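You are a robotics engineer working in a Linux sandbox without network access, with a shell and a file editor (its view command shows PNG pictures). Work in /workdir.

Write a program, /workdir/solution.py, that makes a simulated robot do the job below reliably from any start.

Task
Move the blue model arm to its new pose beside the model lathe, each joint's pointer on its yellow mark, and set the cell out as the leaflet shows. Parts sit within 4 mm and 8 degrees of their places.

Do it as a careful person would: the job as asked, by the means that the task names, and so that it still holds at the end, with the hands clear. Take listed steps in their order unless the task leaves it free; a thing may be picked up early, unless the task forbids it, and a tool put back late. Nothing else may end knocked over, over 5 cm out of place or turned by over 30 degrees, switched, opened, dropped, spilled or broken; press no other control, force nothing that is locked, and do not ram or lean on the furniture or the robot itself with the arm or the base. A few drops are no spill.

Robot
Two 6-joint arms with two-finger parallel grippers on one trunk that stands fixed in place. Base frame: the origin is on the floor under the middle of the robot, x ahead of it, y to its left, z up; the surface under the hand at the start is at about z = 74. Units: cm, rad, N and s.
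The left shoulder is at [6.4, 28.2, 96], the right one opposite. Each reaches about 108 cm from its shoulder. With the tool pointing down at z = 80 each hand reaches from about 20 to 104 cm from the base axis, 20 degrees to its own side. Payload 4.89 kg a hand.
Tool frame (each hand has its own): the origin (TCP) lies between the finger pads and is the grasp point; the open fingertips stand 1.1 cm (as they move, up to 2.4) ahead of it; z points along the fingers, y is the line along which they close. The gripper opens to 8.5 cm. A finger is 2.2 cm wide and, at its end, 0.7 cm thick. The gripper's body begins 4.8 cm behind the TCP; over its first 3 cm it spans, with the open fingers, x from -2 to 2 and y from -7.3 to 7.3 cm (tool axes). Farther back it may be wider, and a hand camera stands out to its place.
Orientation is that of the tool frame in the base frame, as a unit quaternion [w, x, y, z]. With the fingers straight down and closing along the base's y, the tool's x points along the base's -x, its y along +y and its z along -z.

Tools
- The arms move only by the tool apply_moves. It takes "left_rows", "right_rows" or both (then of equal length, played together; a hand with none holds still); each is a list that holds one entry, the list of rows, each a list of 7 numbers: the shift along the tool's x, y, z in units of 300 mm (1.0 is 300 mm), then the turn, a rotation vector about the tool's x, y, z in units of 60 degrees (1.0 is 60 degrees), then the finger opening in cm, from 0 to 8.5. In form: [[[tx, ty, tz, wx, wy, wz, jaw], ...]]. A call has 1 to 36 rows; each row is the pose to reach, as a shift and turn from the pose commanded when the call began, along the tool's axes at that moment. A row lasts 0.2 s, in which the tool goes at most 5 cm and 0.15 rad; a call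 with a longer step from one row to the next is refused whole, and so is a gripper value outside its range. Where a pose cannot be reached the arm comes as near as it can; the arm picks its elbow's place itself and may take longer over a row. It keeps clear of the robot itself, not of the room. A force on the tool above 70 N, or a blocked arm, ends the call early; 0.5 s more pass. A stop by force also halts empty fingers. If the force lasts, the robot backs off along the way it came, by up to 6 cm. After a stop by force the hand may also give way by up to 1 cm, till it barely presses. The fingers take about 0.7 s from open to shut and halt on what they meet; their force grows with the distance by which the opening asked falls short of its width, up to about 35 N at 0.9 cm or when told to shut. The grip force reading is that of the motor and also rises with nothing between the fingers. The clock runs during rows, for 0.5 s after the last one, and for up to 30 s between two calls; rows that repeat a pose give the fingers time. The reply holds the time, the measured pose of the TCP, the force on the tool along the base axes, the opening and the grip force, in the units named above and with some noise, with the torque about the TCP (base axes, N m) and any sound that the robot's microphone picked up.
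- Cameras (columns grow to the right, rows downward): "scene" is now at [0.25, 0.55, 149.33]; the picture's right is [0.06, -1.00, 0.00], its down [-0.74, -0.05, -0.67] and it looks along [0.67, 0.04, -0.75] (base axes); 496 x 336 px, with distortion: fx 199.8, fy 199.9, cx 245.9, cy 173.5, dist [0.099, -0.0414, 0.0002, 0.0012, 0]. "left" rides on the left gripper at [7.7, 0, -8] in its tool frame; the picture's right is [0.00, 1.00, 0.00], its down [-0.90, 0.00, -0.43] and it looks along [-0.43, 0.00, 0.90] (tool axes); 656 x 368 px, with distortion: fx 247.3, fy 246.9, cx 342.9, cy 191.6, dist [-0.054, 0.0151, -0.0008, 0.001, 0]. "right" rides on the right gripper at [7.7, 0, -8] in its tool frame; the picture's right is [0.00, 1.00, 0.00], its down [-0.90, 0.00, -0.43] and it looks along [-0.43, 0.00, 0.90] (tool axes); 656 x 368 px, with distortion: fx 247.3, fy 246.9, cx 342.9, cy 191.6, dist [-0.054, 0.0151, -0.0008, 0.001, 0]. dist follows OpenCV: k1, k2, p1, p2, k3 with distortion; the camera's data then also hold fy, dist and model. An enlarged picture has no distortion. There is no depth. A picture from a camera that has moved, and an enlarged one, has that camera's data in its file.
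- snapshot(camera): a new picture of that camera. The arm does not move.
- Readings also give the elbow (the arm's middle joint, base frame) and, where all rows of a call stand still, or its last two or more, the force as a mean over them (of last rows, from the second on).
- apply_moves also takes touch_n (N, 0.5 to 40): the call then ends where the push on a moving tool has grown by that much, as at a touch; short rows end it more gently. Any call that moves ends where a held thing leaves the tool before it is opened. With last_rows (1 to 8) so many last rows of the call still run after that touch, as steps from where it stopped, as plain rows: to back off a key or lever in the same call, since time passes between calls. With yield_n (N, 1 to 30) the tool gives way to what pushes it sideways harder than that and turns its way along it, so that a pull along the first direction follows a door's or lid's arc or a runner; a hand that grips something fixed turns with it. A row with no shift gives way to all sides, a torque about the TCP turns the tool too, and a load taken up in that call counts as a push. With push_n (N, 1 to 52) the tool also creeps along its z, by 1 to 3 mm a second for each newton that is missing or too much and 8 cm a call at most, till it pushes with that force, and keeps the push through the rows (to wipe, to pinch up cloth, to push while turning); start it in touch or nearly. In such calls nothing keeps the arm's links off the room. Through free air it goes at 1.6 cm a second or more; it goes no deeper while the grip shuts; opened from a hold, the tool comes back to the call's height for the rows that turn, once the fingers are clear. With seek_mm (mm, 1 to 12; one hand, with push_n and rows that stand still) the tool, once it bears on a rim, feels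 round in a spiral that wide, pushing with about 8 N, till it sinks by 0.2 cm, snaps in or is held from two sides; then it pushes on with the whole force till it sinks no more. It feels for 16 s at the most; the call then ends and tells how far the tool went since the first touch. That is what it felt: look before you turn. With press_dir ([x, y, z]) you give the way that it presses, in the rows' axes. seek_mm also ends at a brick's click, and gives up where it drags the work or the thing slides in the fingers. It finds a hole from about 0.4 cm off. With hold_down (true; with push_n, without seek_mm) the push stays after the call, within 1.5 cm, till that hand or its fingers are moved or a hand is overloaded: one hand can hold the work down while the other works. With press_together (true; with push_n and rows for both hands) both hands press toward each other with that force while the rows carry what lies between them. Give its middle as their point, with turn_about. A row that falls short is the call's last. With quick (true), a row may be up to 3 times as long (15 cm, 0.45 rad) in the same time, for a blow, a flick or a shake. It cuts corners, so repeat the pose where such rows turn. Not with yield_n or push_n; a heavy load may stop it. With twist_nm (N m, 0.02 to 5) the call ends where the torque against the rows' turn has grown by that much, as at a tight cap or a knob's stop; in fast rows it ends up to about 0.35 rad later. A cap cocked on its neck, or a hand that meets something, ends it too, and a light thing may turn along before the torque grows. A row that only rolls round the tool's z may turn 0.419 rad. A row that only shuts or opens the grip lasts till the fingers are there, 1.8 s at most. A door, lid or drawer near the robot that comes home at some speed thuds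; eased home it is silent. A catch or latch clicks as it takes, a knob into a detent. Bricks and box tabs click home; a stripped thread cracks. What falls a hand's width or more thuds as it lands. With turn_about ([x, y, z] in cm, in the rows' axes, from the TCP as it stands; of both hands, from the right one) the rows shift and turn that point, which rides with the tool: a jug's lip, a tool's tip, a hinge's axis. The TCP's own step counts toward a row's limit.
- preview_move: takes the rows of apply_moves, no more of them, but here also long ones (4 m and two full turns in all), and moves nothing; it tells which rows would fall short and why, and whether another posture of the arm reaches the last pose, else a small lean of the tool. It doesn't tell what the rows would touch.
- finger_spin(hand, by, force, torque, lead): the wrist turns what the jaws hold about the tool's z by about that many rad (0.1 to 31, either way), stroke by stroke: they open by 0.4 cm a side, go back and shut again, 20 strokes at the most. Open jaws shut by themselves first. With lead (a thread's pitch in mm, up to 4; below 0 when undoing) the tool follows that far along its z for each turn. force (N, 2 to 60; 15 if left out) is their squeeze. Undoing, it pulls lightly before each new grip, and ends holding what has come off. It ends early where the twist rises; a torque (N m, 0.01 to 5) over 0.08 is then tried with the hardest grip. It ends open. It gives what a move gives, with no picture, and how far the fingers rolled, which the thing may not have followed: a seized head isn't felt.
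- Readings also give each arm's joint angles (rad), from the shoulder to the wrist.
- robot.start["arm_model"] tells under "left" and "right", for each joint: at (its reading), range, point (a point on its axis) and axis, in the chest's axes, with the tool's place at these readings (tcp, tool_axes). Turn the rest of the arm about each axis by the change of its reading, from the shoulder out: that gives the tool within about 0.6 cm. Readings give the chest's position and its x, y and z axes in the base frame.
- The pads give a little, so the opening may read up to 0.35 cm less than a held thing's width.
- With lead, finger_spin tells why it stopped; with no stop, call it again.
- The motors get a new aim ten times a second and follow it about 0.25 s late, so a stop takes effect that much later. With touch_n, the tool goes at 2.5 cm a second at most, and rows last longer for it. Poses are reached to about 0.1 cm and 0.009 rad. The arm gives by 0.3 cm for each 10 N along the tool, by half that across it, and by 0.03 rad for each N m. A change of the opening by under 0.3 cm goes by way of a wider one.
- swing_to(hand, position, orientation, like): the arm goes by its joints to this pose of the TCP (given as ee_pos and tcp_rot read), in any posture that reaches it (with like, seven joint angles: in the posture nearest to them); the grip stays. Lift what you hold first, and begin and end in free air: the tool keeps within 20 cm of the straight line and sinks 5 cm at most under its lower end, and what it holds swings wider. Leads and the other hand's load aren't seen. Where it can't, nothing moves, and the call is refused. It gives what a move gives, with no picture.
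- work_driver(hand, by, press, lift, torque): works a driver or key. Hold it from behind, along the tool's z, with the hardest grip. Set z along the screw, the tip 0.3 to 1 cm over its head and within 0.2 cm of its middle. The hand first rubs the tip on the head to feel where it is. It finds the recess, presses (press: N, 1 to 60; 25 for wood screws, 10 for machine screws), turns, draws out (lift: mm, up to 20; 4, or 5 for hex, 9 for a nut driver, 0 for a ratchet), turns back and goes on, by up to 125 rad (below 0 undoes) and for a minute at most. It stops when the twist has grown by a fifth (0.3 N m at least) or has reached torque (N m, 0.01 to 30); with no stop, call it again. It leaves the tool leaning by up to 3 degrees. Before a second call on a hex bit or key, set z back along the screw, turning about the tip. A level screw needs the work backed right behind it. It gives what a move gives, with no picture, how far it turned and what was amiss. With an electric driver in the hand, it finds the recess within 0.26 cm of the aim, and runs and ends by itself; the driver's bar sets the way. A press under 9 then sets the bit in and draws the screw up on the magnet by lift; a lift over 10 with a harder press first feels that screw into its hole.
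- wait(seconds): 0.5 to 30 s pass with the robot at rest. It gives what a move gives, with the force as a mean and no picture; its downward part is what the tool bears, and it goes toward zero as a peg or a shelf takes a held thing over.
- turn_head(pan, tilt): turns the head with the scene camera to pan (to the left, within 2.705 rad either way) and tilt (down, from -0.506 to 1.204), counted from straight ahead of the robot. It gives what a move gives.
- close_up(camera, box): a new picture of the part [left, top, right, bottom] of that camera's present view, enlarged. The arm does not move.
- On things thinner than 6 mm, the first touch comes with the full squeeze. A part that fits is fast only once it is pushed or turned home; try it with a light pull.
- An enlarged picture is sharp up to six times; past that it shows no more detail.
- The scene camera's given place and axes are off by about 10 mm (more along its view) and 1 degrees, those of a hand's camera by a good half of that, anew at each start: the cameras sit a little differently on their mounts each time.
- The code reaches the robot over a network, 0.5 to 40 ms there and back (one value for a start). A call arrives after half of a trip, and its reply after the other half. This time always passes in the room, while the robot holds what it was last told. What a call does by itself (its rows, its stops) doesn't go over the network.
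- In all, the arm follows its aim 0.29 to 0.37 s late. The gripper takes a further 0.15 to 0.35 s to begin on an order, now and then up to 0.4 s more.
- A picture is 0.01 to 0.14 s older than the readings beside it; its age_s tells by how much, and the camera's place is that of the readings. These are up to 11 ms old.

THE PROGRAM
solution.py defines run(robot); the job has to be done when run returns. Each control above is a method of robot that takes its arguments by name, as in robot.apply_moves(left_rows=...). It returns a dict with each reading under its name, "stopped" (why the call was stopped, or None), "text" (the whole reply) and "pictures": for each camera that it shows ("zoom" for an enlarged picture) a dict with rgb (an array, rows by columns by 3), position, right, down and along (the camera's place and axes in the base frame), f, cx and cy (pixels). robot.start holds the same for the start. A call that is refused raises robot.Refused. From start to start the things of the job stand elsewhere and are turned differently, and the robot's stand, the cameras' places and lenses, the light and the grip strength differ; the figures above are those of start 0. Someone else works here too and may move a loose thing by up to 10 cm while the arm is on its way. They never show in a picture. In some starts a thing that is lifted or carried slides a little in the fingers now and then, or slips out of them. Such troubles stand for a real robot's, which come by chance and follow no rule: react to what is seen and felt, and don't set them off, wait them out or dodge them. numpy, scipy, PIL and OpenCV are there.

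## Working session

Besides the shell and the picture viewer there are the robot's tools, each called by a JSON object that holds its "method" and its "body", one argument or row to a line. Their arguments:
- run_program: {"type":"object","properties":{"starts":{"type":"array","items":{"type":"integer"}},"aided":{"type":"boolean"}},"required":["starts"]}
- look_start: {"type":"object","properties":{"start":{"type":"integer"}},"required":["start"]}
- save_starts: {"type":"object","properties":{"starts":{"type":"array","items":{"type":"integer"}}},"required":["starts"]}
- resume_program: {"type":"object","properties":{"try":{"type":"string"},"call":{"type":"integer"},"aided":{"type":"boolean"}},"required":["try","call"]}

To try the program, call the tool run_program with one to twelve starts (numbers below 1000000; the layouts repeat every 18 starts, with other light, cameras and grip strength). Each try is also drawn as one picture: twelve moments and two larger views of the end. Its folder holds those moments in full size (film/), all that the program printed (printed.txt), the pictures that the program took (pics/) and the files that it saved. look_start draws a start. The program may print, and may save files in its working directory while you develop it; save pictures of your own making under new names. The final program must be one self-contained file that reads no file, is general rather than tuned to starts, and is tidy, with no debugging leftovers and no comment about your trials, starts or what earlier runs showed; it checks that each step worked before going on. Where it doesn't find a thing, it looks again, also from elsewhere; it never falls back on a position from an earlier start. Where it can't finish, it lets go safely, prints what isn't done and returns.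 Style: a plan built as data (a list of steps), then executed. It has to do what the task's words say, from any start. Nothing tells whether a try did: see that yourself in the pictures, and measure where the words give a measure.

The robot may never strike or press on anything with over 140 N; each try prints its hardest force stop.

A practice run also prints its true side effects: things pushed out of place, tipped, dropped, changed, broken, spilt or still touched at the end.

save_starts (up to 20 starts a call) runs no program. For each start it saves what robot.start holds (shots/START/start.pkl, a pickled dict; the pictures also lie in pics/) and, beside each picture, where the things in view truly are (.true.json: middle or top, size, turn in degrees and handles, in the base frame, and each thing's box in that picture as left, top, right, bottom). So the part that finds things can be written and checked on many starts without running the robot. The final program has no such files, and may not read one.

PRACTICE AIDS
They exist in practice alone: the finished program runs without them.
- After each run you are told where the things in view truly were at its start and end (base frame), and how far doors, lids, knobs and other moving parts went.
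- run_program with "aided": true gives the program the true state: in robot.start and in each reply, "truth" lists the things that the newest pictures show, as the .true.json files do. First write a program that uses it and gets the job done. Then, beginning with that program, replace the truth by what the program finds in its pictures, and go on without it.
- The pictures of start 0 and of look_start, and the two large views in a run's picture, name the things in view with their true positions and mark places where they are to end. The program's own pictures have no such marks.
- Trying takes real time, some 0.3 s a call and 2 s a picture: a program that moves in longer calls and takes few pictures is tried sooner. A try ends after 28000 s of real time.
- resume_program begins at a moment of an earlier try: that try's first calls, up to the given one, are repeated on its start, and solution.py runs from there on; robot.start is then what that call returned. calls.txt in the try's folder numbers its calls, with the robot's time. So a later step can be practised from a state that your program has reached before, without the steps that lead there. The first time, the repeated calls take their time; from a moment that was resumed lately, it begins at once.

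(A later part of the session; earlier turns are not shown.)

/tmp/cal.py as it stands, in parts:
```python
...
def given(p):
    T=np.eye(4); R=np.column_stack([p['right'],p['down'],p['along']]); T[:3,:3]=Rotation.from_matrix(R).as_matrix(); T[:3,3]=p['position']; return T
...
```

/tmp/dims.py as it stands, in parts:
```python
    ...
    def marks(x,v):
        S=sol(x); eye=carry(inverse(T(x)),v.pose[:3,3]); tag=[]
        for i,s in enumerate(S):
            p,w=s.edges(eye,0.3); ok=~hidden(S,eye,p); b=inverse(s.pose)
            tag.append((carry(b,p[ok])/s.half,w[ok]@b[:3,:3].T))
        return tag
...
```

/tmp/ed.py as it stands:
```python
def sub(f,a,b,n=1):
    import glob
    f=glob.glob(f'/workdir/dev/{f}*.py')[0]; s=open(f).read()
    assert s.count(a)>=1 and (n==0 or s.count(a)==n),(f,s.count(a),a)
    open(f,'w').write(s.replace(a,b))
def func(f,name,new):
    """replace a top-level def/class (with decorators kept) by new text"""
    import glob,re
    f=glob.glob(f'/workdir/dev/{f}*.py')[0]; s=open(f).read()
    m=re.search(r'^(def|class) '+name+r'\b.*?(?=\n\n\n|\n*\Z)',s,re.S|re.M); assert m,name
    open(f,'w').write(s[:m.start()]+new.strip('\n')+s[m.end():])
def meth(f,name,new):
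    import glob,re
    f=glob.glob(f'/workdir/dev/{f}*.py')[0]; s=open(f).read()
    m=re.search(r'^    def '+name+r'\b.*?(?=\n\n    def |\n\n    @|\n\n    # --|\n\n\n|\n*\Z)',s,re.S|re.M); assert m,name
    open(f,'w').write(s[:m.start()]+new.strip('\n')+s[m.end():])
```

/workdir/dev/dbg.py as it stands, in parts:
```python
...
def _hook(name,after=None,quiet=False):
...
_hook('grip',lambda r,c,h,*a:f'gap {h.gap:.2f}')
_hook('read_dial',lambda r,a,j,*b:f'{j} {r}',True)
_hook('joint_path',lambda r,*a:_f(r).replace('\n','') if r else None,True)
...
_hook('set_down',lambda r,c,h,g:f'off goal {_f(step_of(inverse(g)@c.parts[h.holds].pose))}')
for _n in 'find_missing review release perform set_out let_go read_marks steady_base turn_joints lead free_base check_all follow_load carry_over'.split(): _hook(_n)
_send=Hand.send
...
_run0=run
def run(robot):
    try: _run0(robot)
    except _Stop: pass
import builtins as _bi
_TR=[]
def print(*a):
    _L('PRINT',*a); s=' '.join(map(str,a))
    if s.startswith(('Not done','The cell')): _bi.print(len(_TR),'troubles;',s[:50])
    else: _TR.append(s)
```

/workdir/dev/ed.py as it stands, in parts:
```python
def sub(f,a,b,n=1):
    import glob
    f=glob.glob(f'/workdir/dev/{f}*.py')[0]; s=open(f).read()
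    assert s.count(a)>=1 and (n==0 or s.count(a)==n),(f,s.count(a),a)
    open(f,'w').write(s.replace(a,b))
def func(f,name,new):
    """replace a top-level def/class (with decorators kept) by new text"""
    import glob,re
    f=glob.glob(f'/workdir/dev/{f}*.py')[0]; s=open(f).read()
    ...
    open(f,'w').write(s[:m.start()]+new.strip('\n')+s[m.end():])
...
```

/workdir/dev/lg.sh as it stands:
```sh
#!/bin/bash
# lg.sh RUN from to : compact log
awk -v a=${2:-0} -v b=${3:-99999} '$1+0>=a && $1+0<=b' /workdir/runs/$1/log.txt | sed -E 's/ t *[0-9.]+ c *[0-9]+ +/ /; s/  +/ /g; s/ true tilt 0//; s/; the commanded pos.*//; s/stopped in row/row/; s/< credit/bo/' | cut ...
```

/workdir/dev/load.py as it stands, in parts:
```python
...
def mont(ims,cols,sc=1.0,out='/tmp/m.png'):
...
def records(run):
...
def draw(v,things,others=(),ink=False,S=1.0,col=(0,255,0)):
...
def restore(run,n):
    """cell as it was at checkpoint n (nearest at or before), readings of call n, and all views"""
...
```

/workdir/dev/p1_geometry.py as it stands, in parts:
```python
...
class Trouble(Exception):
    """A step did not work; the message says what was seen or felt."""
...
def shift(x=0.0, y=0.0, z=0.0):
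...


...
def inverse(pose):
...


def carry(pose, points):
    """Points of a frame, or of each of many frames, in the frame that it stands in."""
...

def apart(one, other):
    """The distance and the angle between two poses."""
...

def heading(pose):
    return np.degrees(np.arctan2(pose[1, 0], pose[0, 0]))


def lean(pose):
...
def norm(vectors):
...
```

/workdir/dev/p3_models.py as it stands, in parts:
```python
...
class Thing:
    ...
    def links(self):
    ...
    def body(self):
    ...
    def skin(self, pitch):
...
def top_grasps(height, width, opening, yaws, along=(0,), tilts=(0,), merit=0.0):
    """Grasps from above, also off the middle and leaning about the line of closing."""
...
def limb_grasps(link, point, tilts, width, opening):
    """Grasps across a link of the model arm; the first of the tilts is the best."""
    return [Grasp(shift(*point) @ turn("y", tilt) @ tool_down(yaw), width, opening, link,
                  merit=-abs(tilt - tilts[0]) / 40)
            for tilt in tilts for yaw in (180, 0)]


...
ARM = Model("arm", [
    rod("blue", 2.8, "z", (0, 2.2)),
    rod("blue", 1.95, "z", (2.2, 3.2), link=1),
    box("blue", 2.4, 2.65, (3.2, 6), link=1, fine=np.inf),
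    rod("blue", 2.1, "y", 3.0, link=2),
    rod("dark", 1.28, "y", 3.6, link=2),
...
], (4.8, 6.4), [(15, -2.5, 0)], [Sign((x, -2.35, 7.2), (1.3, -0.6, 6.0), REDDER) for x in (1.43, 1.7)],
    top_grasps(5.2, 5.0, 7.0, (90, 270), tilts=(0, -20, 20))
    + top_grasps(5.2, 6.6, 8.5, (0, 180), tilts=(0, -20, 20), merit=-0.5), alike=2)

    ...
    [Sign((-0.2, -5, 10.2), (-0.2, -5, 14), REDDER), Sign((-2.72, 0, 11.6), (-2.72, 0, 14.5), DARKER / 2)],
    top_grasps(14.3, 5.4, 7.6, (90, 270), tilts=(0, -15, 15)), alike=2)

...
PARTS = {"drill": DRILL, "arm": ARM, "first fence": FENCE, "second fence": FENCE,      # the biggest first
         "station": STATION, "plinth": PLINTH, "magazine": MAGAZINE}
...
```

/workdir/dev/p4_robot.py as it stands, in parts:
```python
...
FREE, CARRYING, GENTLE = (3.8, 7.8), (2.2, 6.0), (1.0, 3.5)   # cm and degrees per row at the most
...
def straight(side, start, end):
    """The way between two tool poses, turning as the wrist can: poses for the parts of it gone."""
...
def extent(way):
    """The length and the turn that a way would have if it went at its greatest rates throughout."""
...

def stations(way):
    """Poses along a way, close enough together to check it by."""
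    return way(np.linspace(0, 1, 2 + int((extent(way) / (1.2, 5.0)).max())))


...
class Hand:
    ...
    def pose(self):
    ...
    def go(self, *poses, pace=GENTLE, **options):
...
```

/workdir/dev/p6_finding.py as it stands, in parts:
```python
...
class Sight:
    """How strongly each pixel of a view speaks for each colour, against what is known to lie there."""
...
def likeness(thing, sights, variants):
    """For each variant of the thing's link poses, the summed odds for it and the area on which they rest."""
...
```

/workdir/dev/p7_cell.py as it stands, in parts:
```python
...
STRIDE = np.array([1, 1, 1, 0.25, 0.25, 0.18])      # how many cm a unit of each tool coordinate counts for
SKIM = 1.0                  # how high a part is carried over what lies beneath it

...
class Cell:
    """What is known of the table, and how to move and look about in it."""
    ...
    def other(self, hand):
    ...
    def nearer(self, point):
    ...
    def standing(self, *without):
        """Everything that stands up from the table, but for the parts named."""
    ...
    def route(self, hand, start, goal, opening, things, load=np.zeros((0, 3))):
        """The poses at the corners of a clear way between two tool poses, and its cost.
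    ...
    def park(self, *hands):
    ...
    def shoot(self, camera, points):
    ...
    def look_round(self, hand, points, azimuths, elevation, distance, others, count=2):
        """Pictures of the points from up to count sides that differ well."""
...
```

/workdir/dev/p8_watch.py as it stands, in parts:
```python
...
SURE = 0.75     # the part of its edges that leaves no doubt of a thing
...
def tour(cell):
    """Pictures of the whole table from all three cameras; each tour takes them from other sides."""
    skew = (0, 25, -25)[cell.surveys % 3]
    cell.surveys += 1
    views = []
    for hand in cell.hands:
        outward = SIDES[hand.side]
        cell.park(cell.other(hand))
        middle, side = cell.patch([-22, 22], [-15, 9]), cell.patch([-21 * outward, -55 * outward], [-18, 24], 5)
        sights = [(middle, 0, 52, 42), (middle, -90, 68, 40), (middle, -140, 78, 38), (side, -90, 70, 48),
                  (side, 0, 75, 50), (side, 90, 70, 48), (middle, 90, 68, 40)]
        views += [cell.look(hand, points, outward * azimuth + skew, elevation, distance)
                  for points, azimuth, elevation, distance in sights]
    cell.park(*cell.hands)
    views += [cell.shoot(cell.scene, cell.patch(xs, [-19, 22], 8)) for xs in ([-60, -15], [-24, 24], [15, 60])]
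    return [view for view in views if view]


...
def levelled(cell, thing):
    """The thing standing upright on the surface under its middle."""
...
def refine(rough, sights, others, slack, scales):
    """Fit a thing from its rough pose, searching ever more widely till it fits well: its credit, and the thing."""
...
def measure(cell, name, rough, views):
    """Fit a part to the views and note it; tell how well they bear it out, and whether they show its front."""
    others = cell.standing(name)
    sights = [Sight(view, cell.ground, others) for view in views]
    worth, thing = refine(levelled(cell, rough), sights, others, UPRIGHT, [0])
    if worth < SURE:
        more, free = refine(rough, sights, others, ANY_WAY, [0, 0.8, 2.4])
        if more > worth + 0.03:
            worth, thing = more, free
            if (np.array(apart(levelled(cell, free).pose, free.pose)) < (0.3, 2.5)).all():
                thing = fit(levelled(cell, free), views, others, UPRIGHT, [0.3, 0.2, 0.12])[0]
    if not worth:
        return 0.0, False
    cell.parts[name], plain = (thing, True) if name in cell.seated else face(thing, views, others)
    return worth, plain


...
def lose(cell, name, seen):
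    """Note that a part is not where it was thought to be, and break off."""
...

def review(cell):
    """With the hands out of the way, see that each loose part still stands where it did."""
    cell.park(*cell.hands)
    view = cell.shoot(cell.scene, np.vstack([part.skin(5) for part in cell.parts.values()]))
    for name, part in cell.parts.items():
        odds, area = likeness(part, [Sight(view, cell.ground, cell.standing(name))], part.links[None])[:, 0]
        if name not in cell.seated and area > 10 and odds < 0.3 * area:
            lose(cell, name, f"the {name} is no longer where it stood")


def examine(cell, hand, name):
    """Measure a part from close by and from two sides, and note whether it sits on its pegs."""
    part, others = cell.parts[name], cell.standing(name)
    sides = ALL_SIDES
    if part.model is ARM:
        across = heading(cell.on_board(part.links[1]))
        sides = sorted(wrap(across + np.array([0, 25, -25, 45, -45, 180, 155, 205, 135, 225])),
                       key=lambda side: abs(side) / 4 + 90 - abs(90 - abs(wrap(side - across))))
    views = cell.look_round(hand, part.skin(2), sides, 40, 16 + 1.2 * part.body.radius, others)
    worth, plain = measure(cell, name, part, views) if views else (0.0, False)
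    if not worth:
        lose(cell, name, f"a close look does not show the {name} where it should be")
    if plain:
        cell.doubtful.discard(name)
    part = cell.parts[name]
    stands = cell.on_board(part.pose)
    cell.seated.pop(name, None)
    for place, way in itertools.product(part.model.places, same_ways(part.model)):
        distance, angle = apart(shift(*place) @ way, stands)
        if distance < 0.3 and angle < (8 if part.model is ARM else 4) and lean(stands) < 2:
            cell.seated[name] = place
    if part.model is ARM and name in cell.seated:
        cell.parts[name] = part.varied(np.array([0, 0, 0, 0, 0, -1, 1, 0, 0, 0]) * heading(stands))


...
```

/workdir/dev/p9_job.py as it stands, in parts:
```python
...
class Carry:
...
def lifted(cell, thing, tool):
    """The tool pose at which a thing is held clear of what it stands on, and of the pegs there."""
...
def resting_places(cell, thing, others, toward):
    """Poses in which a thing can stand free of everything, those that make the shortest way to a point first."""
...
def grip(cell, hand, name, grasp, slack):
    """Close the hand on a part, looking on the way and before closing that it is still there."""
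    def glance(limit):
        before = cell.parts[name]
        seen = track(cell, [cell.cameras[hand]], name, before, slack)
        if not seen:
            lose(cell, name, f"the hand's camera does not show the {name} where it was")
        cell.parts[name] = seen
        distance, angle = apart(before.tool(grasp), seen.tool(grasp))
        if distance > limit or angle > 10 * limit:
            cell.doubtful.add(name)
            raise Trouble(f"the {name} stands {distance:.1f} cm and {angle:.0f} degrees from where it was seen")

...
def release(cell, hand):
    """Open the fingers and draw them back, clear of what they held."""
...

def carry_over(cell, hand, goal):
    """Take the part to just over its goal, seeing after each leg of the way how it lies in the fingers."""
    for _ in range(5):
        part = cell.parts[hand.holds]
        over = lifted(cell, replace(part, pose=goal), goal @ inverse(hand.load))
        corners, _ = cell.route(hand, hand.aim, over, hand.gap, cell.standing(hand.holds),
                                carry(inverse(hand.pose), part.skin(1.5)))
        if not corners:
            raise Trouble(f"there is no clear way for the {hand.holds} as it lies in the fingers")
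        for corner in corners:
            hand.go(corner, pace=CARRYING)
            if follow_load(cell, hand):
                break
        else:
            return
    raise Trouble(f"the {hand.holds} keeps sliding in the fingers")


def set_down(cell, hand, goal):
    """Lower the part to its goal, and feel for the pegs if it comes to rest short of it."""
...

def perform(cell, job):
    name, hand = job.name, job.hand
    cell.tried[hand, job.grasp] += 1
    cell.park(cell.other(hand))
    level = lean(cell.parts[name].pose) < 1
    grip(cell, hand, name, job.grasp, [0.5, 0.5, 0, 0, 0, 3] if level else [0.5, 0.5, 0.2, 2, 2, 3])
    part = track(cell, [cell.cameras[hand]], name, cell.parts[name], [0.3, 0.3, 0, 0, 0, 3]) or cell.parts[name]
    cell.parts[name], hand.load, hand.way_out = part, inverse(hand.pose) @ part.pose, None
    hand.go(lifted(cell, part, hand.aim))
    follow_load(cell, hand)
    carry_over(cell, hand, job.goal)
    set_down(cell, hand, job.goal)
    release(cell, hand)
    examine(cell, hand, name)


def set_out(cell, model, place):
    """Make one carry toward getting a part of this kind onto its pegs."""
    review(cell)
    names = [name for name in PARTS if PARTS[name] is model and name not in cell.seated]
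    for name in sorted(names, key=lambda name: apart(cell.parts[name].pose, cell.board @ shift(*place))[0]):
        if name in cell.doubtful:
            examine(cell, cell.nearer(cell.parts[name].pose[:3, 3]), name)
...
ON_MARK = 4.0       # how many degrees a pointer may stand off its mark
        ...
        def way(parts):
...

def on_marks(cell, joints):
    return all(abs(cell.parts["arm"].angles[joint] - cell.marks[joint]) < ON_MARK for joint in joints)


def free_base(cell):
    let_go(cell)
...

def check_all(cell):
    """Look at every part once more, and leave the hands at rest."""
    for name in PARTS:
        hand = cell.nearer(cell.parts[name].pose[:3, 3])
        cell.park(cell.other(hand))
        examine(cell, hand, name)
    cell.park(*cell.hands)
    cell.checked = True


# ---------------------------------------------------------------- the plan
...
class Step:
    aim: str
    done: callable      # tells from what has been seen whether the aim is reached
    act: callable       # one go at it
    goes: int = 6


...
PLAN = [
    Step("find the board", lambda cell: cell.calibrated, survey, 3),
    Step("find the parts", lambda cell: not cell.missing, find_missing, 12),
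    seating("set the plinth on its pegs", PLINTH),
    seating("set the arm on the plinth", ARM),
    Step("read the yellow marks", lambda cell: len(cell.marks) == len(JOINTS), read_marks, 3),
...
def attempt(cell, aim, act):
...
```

```bash
cd /workdir; W=230 dev/lg.sh 019_start2 258 284 | head -50; cat > /tmp/t.py <<'EOF'
exec(open('/workdir/dev/load.py').read())
import sys
rec=records(sys.argv[1])
for i in range(int(sys.argv[2]),int(sys.argv[3])):
    n,k,r=rec[i]
    T=[t for t in r.get('truth') or [] if sys.argv[4] in t['name']]
    s=sys.argv[5] if len(sys.argv)>5 else 'right'
    if s+'_ee_pos' in r: print(i,n,k.get('camera',''),r['clock'],r[s+'_ee_pos'],r[s+'_finger_gap'],r[s+'_grasp_force'],r[s+'_force'],r[s+'_moment'],[(t['centre'],t['yaw'],t['tilt']) for t in T])
    else: print(i,n,k.get('camera',''),[(t['centre'],t['yaw'],t['tilt']) for t in T])
EOF
cp /tmp/t.py dev/tr.py; python3 dev/tr.py 019_start2 268 281 drill
```

```text
 258 bo True sup 0.99 n 531 fill [ 6.88 99.94]
 258 < examine station [14.99 -2.52 0. ] yaw -0.1 lean 0.0 ERR [-0.05 -0.04 0. -0.1 ] seated (15, -2.5, 0) doubtful False
 258 === STEP set the drill on its pegs
 258 > set_out drill (16.5, 8.8, 0)
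 258 > review
 261 < next_carry [drill right g0 to [16.5 8.8 0. ] -0 cost -1.6]
 261 > perform [drill right g0 to [16.5 8.8 0. ] -0 cost -1.6]
 261 > grip right drill
 265 bo True sup 0.88 n 59 fill [252.82 140.09]
 265 < track drill [36.21 15.02 -1.2 ] yaw 130.4 lean 0.0 ERR [-0.01 0.04 0. -0.58]
 267 send right 13 {'touch_n': 12} True miss [ 0.01 -0.09 -0.03] 0.0 F [ 0.4 -0.3 0.1] gap 7.68 
 268 bo True sup 0.97 n 63 fill [320.79 172.73]
 268 < track drill [36.21 15.02 -1.2 ] yaw 130.5 lean 0.0 ERR [-0.01 0.05 0. -0.51]
 269 < grip gap 5.39
 270 bo True sup 0.92 n 63 fill [288.64 158.02]
 270 < track drill [36.33 14.97 -1.2 ] yaw 130.5 lean 0.0 ERR [-0.06 0.02 0. -0.46]
 271 send right 6 {} True miss [ 0.01 -0.1 -0.01] 0.1 F [-0.4 0.6 -3. ] gap 5.39 
 271 > follow_load right
 274 bo True sup 0.96 n 194 fill [507.81 305.41]
 274 < track drill [36.31 15. -0.26] yaw 130.7 lean 0.3 ERR [-0.03 -0.06 -0.06 -0.31]
 274 > carry_over right
 275 send right 18 {} True miss [ 0.02 -0.03 -0.06] 0.3 F [-0.3 0.3 -2.4] gap 5.47 
 276 send right 21 {} True miss [-0.08 -0.05 0.18] 0.3 F [ 0.8 -0.3 1.9] gap 6.02 
 276 > follow_load right
 276 TROUBLE in follow_load the drill is no longer in the fingers as it was; they are 6.0 cm apart
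 276 PRINT set the drill on its pegs: the drill is no longer in the fingers as it was; they are 6.0 cm apart
 276 > let_go
 277 send right 10 {'touch_n': 6} False miss [-0.03 -0.04 3.97] 0.2 F [-0.4 0.1 -1.5] gap 6.01 row 3 (right hand): the force on the tool changed by as much as was asked
 277 > release right
 279 === STEP find the parts
 279 > find_missing
268 close_up right [([89.0, -46.3, 82.2], 41.0, 0)]
269 apply_moves  627.1 [89.01, -46.43, 88.31] 5.39 20.5 [-0.1, -0.3, 0.0] [-0.02, 0.03, 0.02] [([89.0, -46.4, 82.3], 41.0, 0)]
270 close_up right [([89.0, -46.4, 82.3], 41.0, 0)]
271 apply_moves  629.2 [89.0, -46.37, 89.29] 5.39 21.6 [-0.4, 0.6, -3.0] [-0.01, 0.02, 0.0] [([89.0, -46.3, 83.2], 41.0, 0)]
272 close_up scene [([89.0, -46.3, 83.2], 41.0, 0)]
273 close_up left [([89.0, -46.3, 83.2], 41.0, 0)]
274 close_up right [([89.0, -46.3, 83.2], 41.0, 0)]
275 apply_moves  634.8 [85.85, -37.3, 90.41] 5.47 20.5 [-0.3, 0.3, -2.4] [0.03, 0.01, -0.01] [([85.7, -37.7, 83.0], -23.0, 0)]
276 apply_moves  639.6 [82.58, -28.32, 91.83] 6.02 20.7 [0.8, -0.3, 1.9] [-0.14, 0.07, 0.07] [([78.4, -30.3, 85.1], -82.0, 39)]
277 apply_moves  640.8 [82.63, -28.31, 91.82] 6.01 20.6 [-0.4, 0.1, -1.5] [-0.02, 0.01, 0.0] [([78.4, -30.3, 85.1], -81.0, 39)]
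278 apply_moves  643.0 [82.63, -28.31, 91.82] 7.65 0.0 [0.1, 0.3, 0.3] [-0.03, -0.01, -0.04] [([86.7, -41.8, 76.7], 163.0, 90)]
279 apply_moves  646.4 [82.59, -28.2, 97.76] 7.65 0.0 [0.0, 0.3, 0.2] [-0.04, 0.02, -0.02] [([86.7, -41.8, 76.7], 163.0, 90)]
280 apply_moves  649.2 [72.66, -27.98, 112.29] 7.65 0.0 [-0.5, 0.4, 0.0] [-0.01, -0.01, -0.02] [([86.7, -41.8, 76.7], 163.0, 90)]
```

```bash
cd /workdir; cat > dev/slips.py <<'EOF'
# relative motion of held parts (truth) between calls
import sys,pickle,glob,numpy as np
from scipy.spatial.transform import Rotation as R
np.set_printoptions(precision=1,suppress=True)
for d in sorted(sum([glob.glob(f'/workdir/runs/{a}') for a in sys.argv[1:]],[])):
    f=open(d+'/rec.pkl','rb'); i=-1; last={}; held=0
    while True:
        try: n,k,r=pickle.load(f)
        except Exception: break
        i+=1
        if n!='apply_moves': continue
        s='left' if 'left_rows' in k else 'right'; rows=k[s+'_rows'][0]
        if rows[0][6]>0: last.pop(s,None); continue
        p=np.array(r[s+'_ee_pos']); q=r[s+'_tcp_rot']; M=R.from_quat([*q[1:],q[0]]).as_matrix()
        T=[t for t in r.get('truth') or [] if 'now' not in t and any(x in t['name'] for x in('plinth','station','drill','magazine','fence','blue'))]
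        if not T: continue
        if s in last: T=[t for t in T if t['name']==last[s][0]] or T
        t=min(T,key=lambda t:np.linalg.norm((np.array(t['centre'])-p)[:2])+(3 if 'plinth' in t['name'] and p[2]>80 else 0))
        rel=M.T@(np.array(t['centre'])-p)
        if s in last and last[s][0]==t['name'] and 'touch_n' not in k and 'push_n' not in k:
            if np.linalg.norm(rel-last[s][1])>0.35: print(d[-11:],i,t['name'][6:12],'moved',rel-last[s][1],'tilt',last[s][2],t['tilt'],'gap',last[s][3],r[s+'_finger_gap'],'F',r[s+'_grasp_force'],'dt %.1f held %.1f'%(r['clock']-last[s][4],r['clock']-last[s][5]),'foot %.1f'%t['foot_top_z'][0],(r['stopped'] or '')[:40])
        last[s]=(t['name'],rel,t['tilt'],r[s+'_finger_gap'],r['clock'],last[s][5] if s in last else r['clock'])
EOF
python3 dev/slips.py '01[4569]_*'
```

```text
/016_start0 49 plinth moved [ 1.9 -0.8  1.9] tilt 0 18 gap 5.61 3.52 F 34.1 dt 5.5 held 16.5 foot 75.3 
/016_start2 49 plinth moved [-2.8 -2.6  2.4] tilt 0 0 gap 5.59 0.01 F 13.6 dt 4.3 held 12.6 foot 75.2 stopped in row 19 (right hand): the held
/016_start2 104 odel a moved [-0.8  0.1  0.6] tilt 0 9 gap 2.07 2.07 F 21.0 dt 5.8 held 8.6 foot 78.7 
/016_start3 74 odel a moved [-0.3  0.   0.2] tilt 0 3 gap 2.09 2.09 F 20.0 dt 2.9 held 2.9 foot 77.1 
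/016_start3 76 odel a moved [-0.5 -0.   0.4] tilt 3 4 gap 2.09 2.09 F 19.2 dt 4.2 held 7.1 foot 78.2 
/016_start4 62 plinth moved [-4.1 -0.2  3.4] tilt 0 0 gap 5.57 0.0 F 19.4 dt 3.7 held 7.1 foot 74.0 stopped in row 15 (right hand): the held
/019_start2 96 odel a moved [-0.6  0.1  0.7] tilt 1 7 gap 2.05 2.05 F 20.6 dt 3.5 held 14.9 foot 78.6 
/019_start2 275 drilli moved [0.5 0.  1.3] tilt 0 0 gap 5.39 5.47 F 20.5 dt 5.6 held 7.7 foot 74.7 
/019_start2 276 drilli moved [ 3.8 -1.9 -0.7] tilt 0 39 gap 5.47 6.02 F 20.7 dt 4.8 held 12.5 foot 75.1 
```

```bash
cd /workdir; dev/lg.sh 019_start0 36 46 | head -12; dev/lg.sh 019_start0 432 438 | tail -9; dev/lg.sh 019_start5 72 125 | grep -v send | head -42;  dev/lg.sh 019_start5 303 316 | head -14
```

```text
 36 < next_carry [plinth left g6 to [ 7.5 -8.5 0. ] -0 cost -0.8]
 36 > perform [plinth left g6 to [ 7.5 -8.5 0. ] -0 cost -0.8]
 36 > grip left plinth
 40 bo False sup 0.00 n 168 fill [-63.59 33.85]
 40 bo False sup 0.00 n 168 fill [-63.59 33.85]
 40 bo False sup 0.06 n 90 fill [-53.43 26.72]
 40 bo False sup 0.14 n 118 fill [-22.58 16.58]
 40 < track None
 40 TROUBLE in grip the hand's camera does not show the plinth where it was
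 40 PRINT set the plinth on its pegs: the hand's camera does not show the plinth where it was
 40 > let_go
 40 === STEP find the parts
 433 > examine right station
 438 bo True sup 0.91 n 454 fill [70.49 82.77]
 438 < examine station [14.98 -2.54 0. ] yaw -0.0 lean 0.0 ERR [-0.03 0.06 0. -0.09] seated (15, -2.5, 0) doubtful False
 438 > examine right plinth
 438 TROUBLE in examine a close look does not show the plinth where it should be
 438 PRINT look the cell over: a close look does not show the plinth where it should be
 438 > let_go
 438 === STEP find the parts
 438 > find_missing
 75 bo True sup 0.88 n 135 fill [65.86 57.87]
 75 < track arm [-15.52 0.44 0. ] yaw 142.1 lean 0.0 [ 0. -30.23 60.03 14.58] ERR [0.04 0.11 0. 0.13] trueJ [ 0. -30. 60. 15.]
 78 bo False sup 0.65 n 31 fill [-75.09 142.77]
 78 bo False sup 0.62 n 31 fill [-75.06 142.77]
 78 bo False sup 0.11 n 101 fill [-19.66 101.84]
 78 bo False sup 0.20 n 49 fill [14.48 33.34]
 78 < track None
 78 TROUBLE in grip the hand's camera does not show the arm where it was
 78 PRINT set the arm on the plinth: the hand's camera does not show the arm where it was
 78 > let_go
 79 === STEP find the parts
 79 > find_missing
 87 bo True sup 0.69 n 629 fill [261.42 187.9 ]
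 87 bo True sup 0.74 n 632 fill [258.46 188.74]
 87 bo True sup 0.72 n 626 fill [261.12 187.45]
 87 bo True sup 0.75 n 630 fill [260.25 189.19]
 87 bo True sup 0.73 n 630 fill [259.8 187.42]
 87 bo True sup 0.40 n 527 fill [178.94 137.92]
 87 === STEP set the arm on the plinth
 87 > set_out arm (7.5, -8.5, 2.2)
 87 > review
 89 > examine left arm
 93 bo True sup 0.88 n 504 fill [227.42 172.23]
 93 < examine arm [-15.42 0.47 0. ] yaw 142.0 lean 0.0 [ 0. -30.15 59.83 15.33] ERR [0.07 0.02 0. 0.01] trueJ [ 0. -30. 60. 15.] seated None doubtful True
 94 < next_carry [arm right g3 to [ 7.5 -8.5 2.2] -0 cost 1.9]
 94 > perform [arm right g3 to [ 7.5 -8.5 2.2] -0 cost 1.9]
 94 > grip right arm
 98 bo True sup 0.84 n 136 fill [67.82 57.83]
 98 < track arm [-15.52 0.45 0. ] yaw 142.2 lean 0.0 [ 0. -30.15 59.83 15.33] ERR [0.05 0.12 0. 0.15] trueJ [ 0. -30. 60. 15.]
 101 bo False sup 0.60 n 30 fill [-54.36 144.63]
 101 bo False sup 0.60 n 30 fill [-54.76 144.64]
 101 bo False sup 0.12 n 21 fill [12.71 54.7 ]
 101 bo False sup 0.17 n 54 fill [16.08 34.77]
 101 < track None
 101 TROUBLE in grip the hand's camera does not show the arm where it was
 101 PRINT set the arm on the plinth: the hand's camera does not show the arm where it was
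 101 > let_go
 102 === STEP find the parts
 102 > find_missing
 110 bo False sup 0.37 n 628 fill [209.74 184.04]
 110 bo True sup 0.74 n 632 fill [265.69 189.11]
 110 bo True sup 0.67 n 623 fill [270.28 187.33]
 304 < next_carry [magazine left g7 to [ -2. -10.5 0. ] 180 cost -0.5]
 304 > perform [magazine left g7 to [ -2. -10.5 0. ] 180 cost -0.5]
 304 > grip left magazine
 308 bo False sup 0.04 n 213 fill [-39.03 19.51]
 308 bo False sup 0.05 n 211 fill [-37.84 18.92]
 308 bo False sup 0.00 n 172 fill [-22.06 11.03]
 308 bo False sup 0.00 n 32 fill [-0.8 0.4]
 308 < track None
 308 TROUBLE in grip the hand's camera does not show the magazine where it was
 308 PRINT set the magazine on its pegs: the hand's camera does not show the magazine where it was
 308 > let_go
 308 === STEP find the parts
 308 > find_missing
 314 bo True sup 0.78 n 933 fill [88.95 52.14]
```

```bash
cd /workdir; cat > /tmp/v1.py <<'EOF'
exec(open('/workdir/dev/load.py').read())
c,V=restore('019_start5',78)
mont([draw(V[i],[c.parts['arm']]) for i in (75,78)],2,0.8)
print(ARM.grasps[3].tool, [ (V[i].focal) for i in (75,78)])
EOF
python3 /tmp/v1.py;  dev/lg.sh 019_start5 110 135 | grep -v ' bo True' | head -40
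```

```text
[[-0.743  0.    -0.669  0.   ]
 [ 0.     1.     0.     0.   ]
 [ 0.669  0.    -0.743  5.2  ]
 [ 0.     0.     0.     1.   ]] [427.3, 275.9]
 110 bo False sup 0.37 n 628 fill [209.74 184.04]
 110 === STEP set the arm on the plinth
 110 > set_out arm (7.5, -8.5, 2.2)
 110 > review
 112 > examine left arm
 116 < examine arm [-15.45 0.48 0. ] yaw 142.5 lean 0.0 [ 0. -30.19 59.67 16.28] ERR [0.07 0.04 0. 0.45] trueJ [ 0. -30. 60. 15.] seated None doubtful True
 117 < next_carry [arm right g2 to [ 7.5 -8.5 2.2] -0 cost 1.9]
 117 > perform [arm right g2 to [ 7.5 -8.5 2.2] -0 cost 1.9]
 117 > grip right arm
 121 < track arm [-15.4 0.4 0. ] yaw 142.4 lean 0.0 [ 0. -30.19 59.67 16.28] ERR [-0. 0. 0. 0.42] trueJ [ 0. -30. 60. 15.]
 123 send right 18 {'touch_n': 12} True miss [-0.02 0.02 -0.02] 0.3 F [ 0. 0. -1.2] gap 4.17 
 124 < track arm [-15.41 0.44 0. ] yaw 142.2 lean 0.0 [ 0. -30.19 59.67 16.28] ERR [0.03 0. 0. 0.18] trueJ [ 0. -30. 60. 15.]
 125 < grip gap 2.08
 126 < track arm [-15.4 0.45 0. ] yaw 142.3 lean 0.0 [ 0. -30.19 59.67 16.28] ERR [0.05 0. 0. 0.28] trueJ [ 0.2 -30.1 60. 15. ]
 127 send right 6 {} True miss [-0. -0.06 -0.05] 0.3 F [ 0.7 -0.3 -4.9] gap 2.08 
 127 > follow_load right
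 130 < track arm [-15.33 0.4 0.96] yaw 142.2 lean 0.4 [ 0. -30.19 59.67 16.28] ERR [-0. -0.07 0.06 0.23] trueJ [ 0.1 -30. 60. 15.1]
 130 > carry_over right
 131 send right 26 {} True miss [ 0.04 -0. -0.09] 0.3 F [-0.4 0.4 -5.2] gap 2.08 
 132 send right 29 {} True miss [ 0.01 0.06 -0.09] 0.2 F [-0.3 0.2 -5. ] gap 2.08 
 132 > follow_load right
 135 < track arm [-0.82 -3.5 0.88] yaw -22.8 lean 0.1 [ 0. -30.19 59.67 16.28] ERR [-0.01 0.12 -0.02 0.18] trueJ [ 0.1 -30. 60. 15.1]
```

View /tmp/m.png

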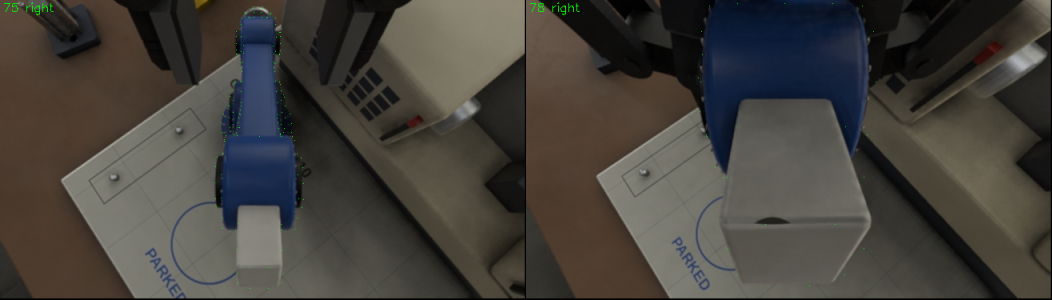

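```bash
cd /workdir; cat > /tmp/e2.py <<'EOF'
exec(open('/workdir/dev/ed.py').read())
sub('p1','''def heading(pose):''','''def within(one, other, distance, angle):
    return all(np.less(apart(one, other), (distance, angle)))


def heading(pose):''')
sub('p8',"if (np.array(apart(levelled(cell, free).pose, free.pose)) < (0.3, 2.5)).all():","if within(levelled(cell, free).pose, free.pose, 0.3, 2.5):")
sub('p8',"""        distance, angle = apart(shift(*place) @ way, stands)
        if distance < 0.3 and angle < (8 if part.model is ARM else 4) and lean(stands) < 2:""",
"""        if within(shift(*place) @ way, stands, 0.3, 7 if part.model is ARM else 4) and lean(stands) < 2:""")
func('p4','stations','''
def stations(way, pitch=(1.2, 5.0)):
    """Poses along a way, at most so many cm and degrees apart."""
    return way(np.linspace(0, 1, 2 + int((extent(way) / pitch).max())))
''')
sub('p7',"SKIM = 1.0 ","SKIM = 2.0 ")
sub('p3',"top_grasps(5.2, 5.0, 7.0","top_grasps(4.5, 5.0, 7.0")
sub('p3',"top_grasps(5.2, 6.6, 8.5","top_grasps(4.5, 6.6, 8.5")
sub('p3',"top_grasps(14.3, 5.4","top_grasps(13.7, 5.4")
sub('p3',"merit=-abs(tilt - tilts[0]) / 40)","merit=-abs(tilt - tilts[0]) / 40 - 0.5 * (link == 2 and yaw == 0))")
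func('p8','track','''
def track(cell, hand, name, thing, slack, thorough=False):
    """A part as the cameras show it from where they are, or None if it is not near the pose given.

    Unless the look is to be thorough, the hand's own camera will do if it shows the part where it is expected.
    """
    others, sights = cell.standing(name), []
    for camera in (cell.cameras[hand], cell.scene, cell.cameras[cell.other(hand)]):
        view = cell.shoot(camera, thing.skin(2))
        sights += [Sight(view, cell.ground, others)] if view else []
        if view and camera.hand is hand and not thorough:
            worth, seen = refine(thing, sights, others, slack, [0])
            if worth > SURE and within(thing.pose, seen.pose, 0.35, 2.0):
                return seen
    return refine(thing, sights, others, slack, [0, 1, 2.5])[1] if sights else None
''')
func('p8','review','''
def review(cell, *held):
    """See that each loose part, but for those held, still stands where it did."""
    view = cell.shoot(cell.scene, np.vstack([part.skin(5) for part in cell.parts.values()]))
    for name in cell.parts.keys() - cell.seated.keys() - set(held):
        part = cell.parts[name]
        odds, area = likeness(part, [Sight(view, cell.ground, cell.standing(name))], part.links[None])[:, 0]
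        if area > 10 and odds < 0.3 * area:
            lose(cell, name, f"the {name} is no longer where it stood")
''')
sub('p8',"""    views = cell.look_round(hand, part.skin(2), sides, 40, 16 + 1.2 * part.body.radius, others)
""","""    round_it = (hand, part.skin(2), sides, 40, 16 + 1.2 * part.body.radius)
    views = cell.look_round(*round_it, others) or cell.look_round(*round_it, [])
""")
sub('p9',"seen = track(cell, [cell.cameras[hand]], name, before, slack)","seen = track(cell, hand, name, before, slack)")
sub('p9',"""lose(cell, name, f"the hand's camera does not show the {name} where it was")""","""lose(cell, name, f"the pictures do not show the {name} where it was")""")
func('p9','follow_load','''
def follow_load(cell, hand, thorough):
    """See how the part lies in the fingers now, and tell whether it has slid; mostly it does so along their pads."""
    name, wider = hand.holds, hand.gap - hand.grasp.width
    held = cell.parts[name] = replace(cell.parts[name], pose=hand.pose @ hand.load)
    slack = [0.4, 0.05, 0.6, 0.4, 5, 0.6] if wider < 0.15 else [0.6, 0.3, 0.8, 3, 8, 4]
    seen = wider > -0.45 and track(cell, hand, name, replace(held, pivot=inverse(hand.load)), slack, thorough)
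    if not seen:
        lose(cell, name, f"the {name} is no longer in the fingers as it was; they are {hand.gap:.1f} cm apart")
    slid = not within(held.pose, seen.pose, 0.35, 2.0)
    if slid or thorough:
        cell.parts[name], hand.load = replace(held, pose=seen.pose), inverse(hand.pose) @ seen.pose
    return slid
''')
func('p9','carry_over','''
def carry_over(cell, hand, goal):
    """Take the part to just over its goal in short legs, looking at it after each; tell whether there was a way."""
    for _ in range(6):
        part = cell.parts[hand.holds]
        over = lifted(cell, replace(part, pose=goal), goal @ inverse(hand.load))
        corners, _ = cell.route(hand, hand.aim, over, hand.gap, cell.standing(hand.holds),
                                carry(inverse(hand.pose), part.skin(1.5)))
        legs = [leg for one, other in zip([hand.aim, *corners], corners)
                for leg in stations(straight(hand.side, one, other), (5.5, 35))[1:]]
        for leg in legs:
            hand.go(leg, pace=CARRYING)
            if follow_load(cell, hand, leg is legs[-1]):
                break
        else:
            return bool(legs)
    raise Trouble(f"the {hand.holds} keeps sliding in the fingers")
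''')
func('p9','perform','''
def perform(cell, job):
    name, hand = job.name, job.hand
    cell.tried[hand, job.grasp] += 1
    cell.park(cell.other(hand))
    level = lean(cell.parts[name].pose) < 1
    grip(cell, hand, name, job.grasp, [0.5, 0.5, 0, 0, 0, 3] if level else [0.5, 0.5, 0.2, 2, 2, 3])
    part = track(cell, hand, name, cell.parts[name], [0.3, 0.3, 0, 0, 0, 3]) or cell.parts[name]
    cell.parts[name], hand.load, hand.way_out = part, inverse(hand.pose) @ part.pose, None
    review(cell, name)
    hand.go(lifted(cell, part, hand.aim))
    follow_load(cell, hand, True)
    goal = job.goal
    refuges = resting_places(cell, part, cell.standing(name), goal[:3, 3])
    while not carry_over(cell, hand, goal):
        goal = next((there.pose for there in refuges), None)
        if goal is None:
            raise Trouble(f"there is no clear way for the {name} as it lies in the fingers")
    set_down(cell, hand, goal)
    release(cell, hand)
    examine(cell, hand, name)
''')
sub('p9',"""    review(cell)
    names =""","""    cell.park(*cell.hands)
    review(cell)
    names =""")
func('p9','on_marks','''
def on_marks(cell, joints):
    return all(joint in cell.marks and abs(cell.parts["arm"].angles[joint] - cell.marks[joint]) < ON_MARK
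               for joint in joints)
''')
func('p9','check_all','''
def check_all(cell):
    """Look at the parts once more, and leave the hands at rest; the arm sits right only if the plinth does."""
    for name in sorted(PARTS.keys() - {"plinth"}, key=lambda name: cell.parts[name].pose[1, 3]):
        hand = cell.nearer(cell.parts[name].pose[:3, 3])
        cell.park(cell.other(hand))
        examine(cell, hand, name)
    cell.park(*cell.hands)
    cell.checked = True
''')
sub('p9',"find_missing, 12)","find_missing, 3)")
sub('p9',"""    goes: int = 6
""","""    goes: int = 6       # how many goes in a row it gets
""")
func('p9','run','''
def run(robot):
    cell = Cell(robot)
    goes = Counter()
    for _ in range(6 * len(PLAN)):
        step = next((step for step in PLAN if not step.done(cell)), None)
        if not step or goes[step] == step.goes:
            break
        if not attempt(cell, step.aim, step.act):
            any(attempt(cell, "let go", let_go) for _ in range(3))
        goes[step] = 0 if step.done(cell) else goes[step] + 1
    any(attempt(cell, "stand clear", stand_clear) for _ in range(3))
    left = [step.aim for step in PLAN if not step.done(cell)]
    print("Not done: " + "; ".join(left) if left else "The cell is set out.")
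''')
sub('dbg',"release perform set_out let_go read_marks steady_base turn_joints lead free_base check_all follow_load carry_over","release perform set_out let_go read_marks steady_base turn_joints lead free_base check_all carry_over")
sub('dbg',"_hook('read_dial'","_hook('follow_load',lambda r,*a:'SLID' if r else 'same',True)\n_hook('read_dial'")
EOF
python3 /tmp/e2.py; ./build.sh dev/dbg.py dev/tail.py; python3 dev/smoke.py 019_start3 60 2>&1 | tail -5; cat /tmp/b1.py; cat /tmp/par.sh
```

```text
1964 solution.py
ok
exec(open('/workdir/dev/load.py').read())
for k in map(int,sys.argv[1:]):
    cell=layout(k); out=[]; t0=time.time(); miss=set(PARTS)-set(cell.parts)
    for model,i in [(PLINTH,0),(ARM,0),(None,0),(STATION,0),(DRILL,0),(MAGAZINE,0),(FENCE,0),(FENCE,1)]:
        if model is None:
            if 'arm' not in cell.seated: continue
            L,R=cell.hands; cell.marks=dict(enumerate([135,30,15,-45])); rest=L.aim
            rooms=[access(cell,L,cell.parts['arm'],g,cell.standing('arm','plinth')) for g in BASE_GRASPS]
            room,g=max(zip(rooms,BASE_GRASPS),key=lambda o:o[0]+o[1].merit*(o[0]>TIGHT)); put(cell,L,cell.parts['arm'].tool(g)); cell.link.readings['left_finger_gap']=5.6; s=f'hold{BASE_GRASPS.index(g)}:{room:.1f}'
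            for goal,G in (([0,30,15,15],FOREARM_GRASPS),([0,30,15,-45],HAND_GRASPS),([0,30,15,-45],HAND_GRASPS),([135,30,15,-45],FOREARM_GRASPS)):
                if np.allclose(goal,cell.parts['arm'].angles): continue
                path=joint_path(cell,np.array(goal,float))
                if not path: s+=' NOPATH'; continue
                g=best_lead(cell,R,G,path)
                if not g and len(path)==2: path[1]=(path[0]+path[1])/2; g=best_lead(cell,R,G,path)
                s+=f' {G.index(g) if g else "NONE"}/{len(path)}'; cell.parts['arm']=replace(cell.parts['arm'],angles=path[-1])
            put(cell,L,rest); out.append(s); continue
        place=model.places[i]
        for n in range(4):
            job=None
            for name in sorted([n for n in cell.parts if PARTS[n] is model and n not in cell.seated],key=lambda n:apart(cell.parts[n].pose,cell.board@shift(*place))[0]):
                job=next_carry(cell,name,place)
                if job: break
            if not job: out.append(model.name[:3]+' FAIL'); break
            cell.parts[job.name]=replace(cell.parts[job.name],pose=job.goal); b=cell.on_board(job.goal)[:3,3]; done=norm(b-place)<.1 and job.name==name
            out.append(f'{job.name[:3]}{job.hand.side[0].upper()}{PARTS[job.name].grasps.index(job.grasp)}:{job.cost:.1f}'+('' if done else f'>({b[0]:.0f},{b[1]:.0f})'))
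            if done: cell.seated[name]=place; break
    print(k,cell.board[:2,3].astype(int),*miss,' '.join(out),f'{time.time()-t0:.0f}s',flush=True)
#!/bin/bash
# par.sh script argsA -- argsB
s=$1; export OMP_NUM_THREADS=1 OPENBLAS_NUM_THREADS=1
python3 $s $2 > /tmp/o1 2>&1 & python3 $s $3 > /tmp/o2 2>&1; wait; cat /tmp/o1 /tmp/o2
```

```bash
cd /workdir; cp /tmp/b1.py /tmp/par.sh dev/; python3 - <<'EOF'
exec(open('/workdir/dev/ed.py').read())
sub('p9',"""    part = track(cell, hand, name, cell.parts[name], [0.3, 0.3, 0, 0, 0, 3]) or cell.parts[name]
    cell.parts[name], hand.load, hand.way_out = part, inverse(hand.pose) @ part.pose, None
    review(cell, name)
""","""    review(cell, name)
    part = track(cell, hand, name, cell.parts[name], [0.3, 0.3, 0, 0, 0, 3]) or cell.parts[name]
    cell.parts[name], hand.load, hand.way_out = part, inverse(hand.pose) @ part.pose, None
""")
EOF
./build.sh dev/dbg.py dev/tail.py; /tmp/par.sh /tmp/b1.py "0 1 2 3 4 5 6 7 8" "9 10 11 12 13 14 15 16 17"
```

```text
1964 solution.py
0 [64  5] pliR9:-0.4 armL0:-1.2 hold0:2.5 0/2 4/2 2/2 1/5 staR0:-0.8 driR0:-0.5 magL7:1.2 firL3:3.2 secL0:-1.7 22s
1 [64 -5] pliR0:-0.6 armR0:-1.3 hold0:2.5 0/2 2/2 1/5 staR2:1.0 driR0:-0.2 magL7:0.2 firL3:3.5 secL0:-2.1 23s
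2 [ 74 -10] pliR6:-0.5 armR0:-0.3 hold0:2.5 0/2 0/2 2/2 1/5 staR0:-1.0 driR0:-1.1 magL1:1.6 firL4:4.4 secL0:-1.8 22s
3 [64 10] pliL0:-1.2 armL0:1.0 hold0:2.5 0/2 2/2 3/5 staR0:-1.2 driR0:-1.5 magL10:1.2 firL0:2.8 secL0:-1.5 23s
4 [64  0] pliL3:-0.6 armL0:-0.7 hold0:2.5 0/2 2/2 1/5 staR0:-0.9 driR0:-1.9 magL1:0.6 secL3:3.0 firL0:-1.7 16s
5 [ 74 -10] pliR0:-1.2 armL3:-0.5>(-11,-2) armR0:-1.3 hold0:2.5 0/2 2/2 1/5 staR1:2.0 driR0:-1.5 magR7:-0.0 firL4:4.9 secL0:-1.6 24s
6 [59 -5] pliR0:-0.8 armL1:4.2 hold0:2.5 0/2 2/2 1/5 staR1:3.2 driR3:-2.3>(29,10) driR0:-1.9 magL4:0.2 firL3:3.3 secL0:-1.6 19s
7 [69 -5] pliR7:-0.0 armL0:1.1 hold0:2.5 0/2 2/2 1/5 staR0:-1.1 driR3:-2.2>(29,10) driR0:-1.9 magL0:2.3 firL3:3.0 secL0:-1.2 25s
8 [64  5] pliL6:-0.5 armR23:7.1 hold0:2.5 0/2 2/2 1/5 staL0:-2.0 driR0:-1.8 magL7:1.2 firL3:3.0 secL0:-1.6 23s
9 [64  5] armL0:-2.5>(-1,-2) pliR9:0.4 armL0:-2.0 hold0:2.5 0/2 2/2 1/5 staR0:-1.9 driR3:-0.4 magL4:-0.6 firL3:3.3 secL0:-1.6 22s
10 [69 10] pliR3:-0.5 armL0:0.0 hold0:2.5 0/2 2/2 3/5 staL0:-0.7 driR0:-1.7 magL4:-0.2 secL3:3.0 firL0:-1.9 16s
11 [59 10] pliL0:0.7 armR113:0.2 hold0:2.5 0/2 2/2 1/5 staL0:-2.0 driR0:-1.6 magL10:1.9 firL3:3.4 secL0:-2.0 24s
12 [69 -5] pliR1:-0.2 armR0:0.5 hold0:2.5 0/2 2/2 1/5 staR0:-1.8 driR0:-1.3 magL1:0.0 firL3:4.1 secL0:-1.9 25s
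13 [59  5] pliL3:-1.1 armL1:-0.2 hold0:2.5 0/2 2/2 1/5 staL0:-1.3 driR3:0.1 magL7:-0.2 firL3:3.3 secL0:-1.8 22s
14 [79  0] pliR3:1.4 armR59:-0.4>(-1,-2) armR2:0.3 hold0:2.5 0/2 2/2 7/5 staR0:-1.4 driR0:-1.9 magL4:0.7 secL3:3.5 firL0:-1.4 27s
15 [64  5] pliL0:-1.0 armL15:0.9 hold0:2.5 0/2 2/2 1/5 staR0:-1.2 driR0:-1.7 magL10:-0.0 firL6:5.1 secL0:-1.9 21s
16 [64  0] armL0:-2.3>(-1,-2) pliL9:-0.0 armL0:-2.0 hold0:2.5 0/2 2/2 1/5 staR8:0.1 driR0:-0.4 magL1:0.9 firL3:3.1 secL0:-1.5 17s
17 [69 10] pliR7:0.4 armL1:-0.5 hold0:2.5 0/2 1/2 2/2 3/5 staL0:-1.6 driR0:-1.0 magL1:-0.8 firL3:3.8 secL0:-1.9 13s
```

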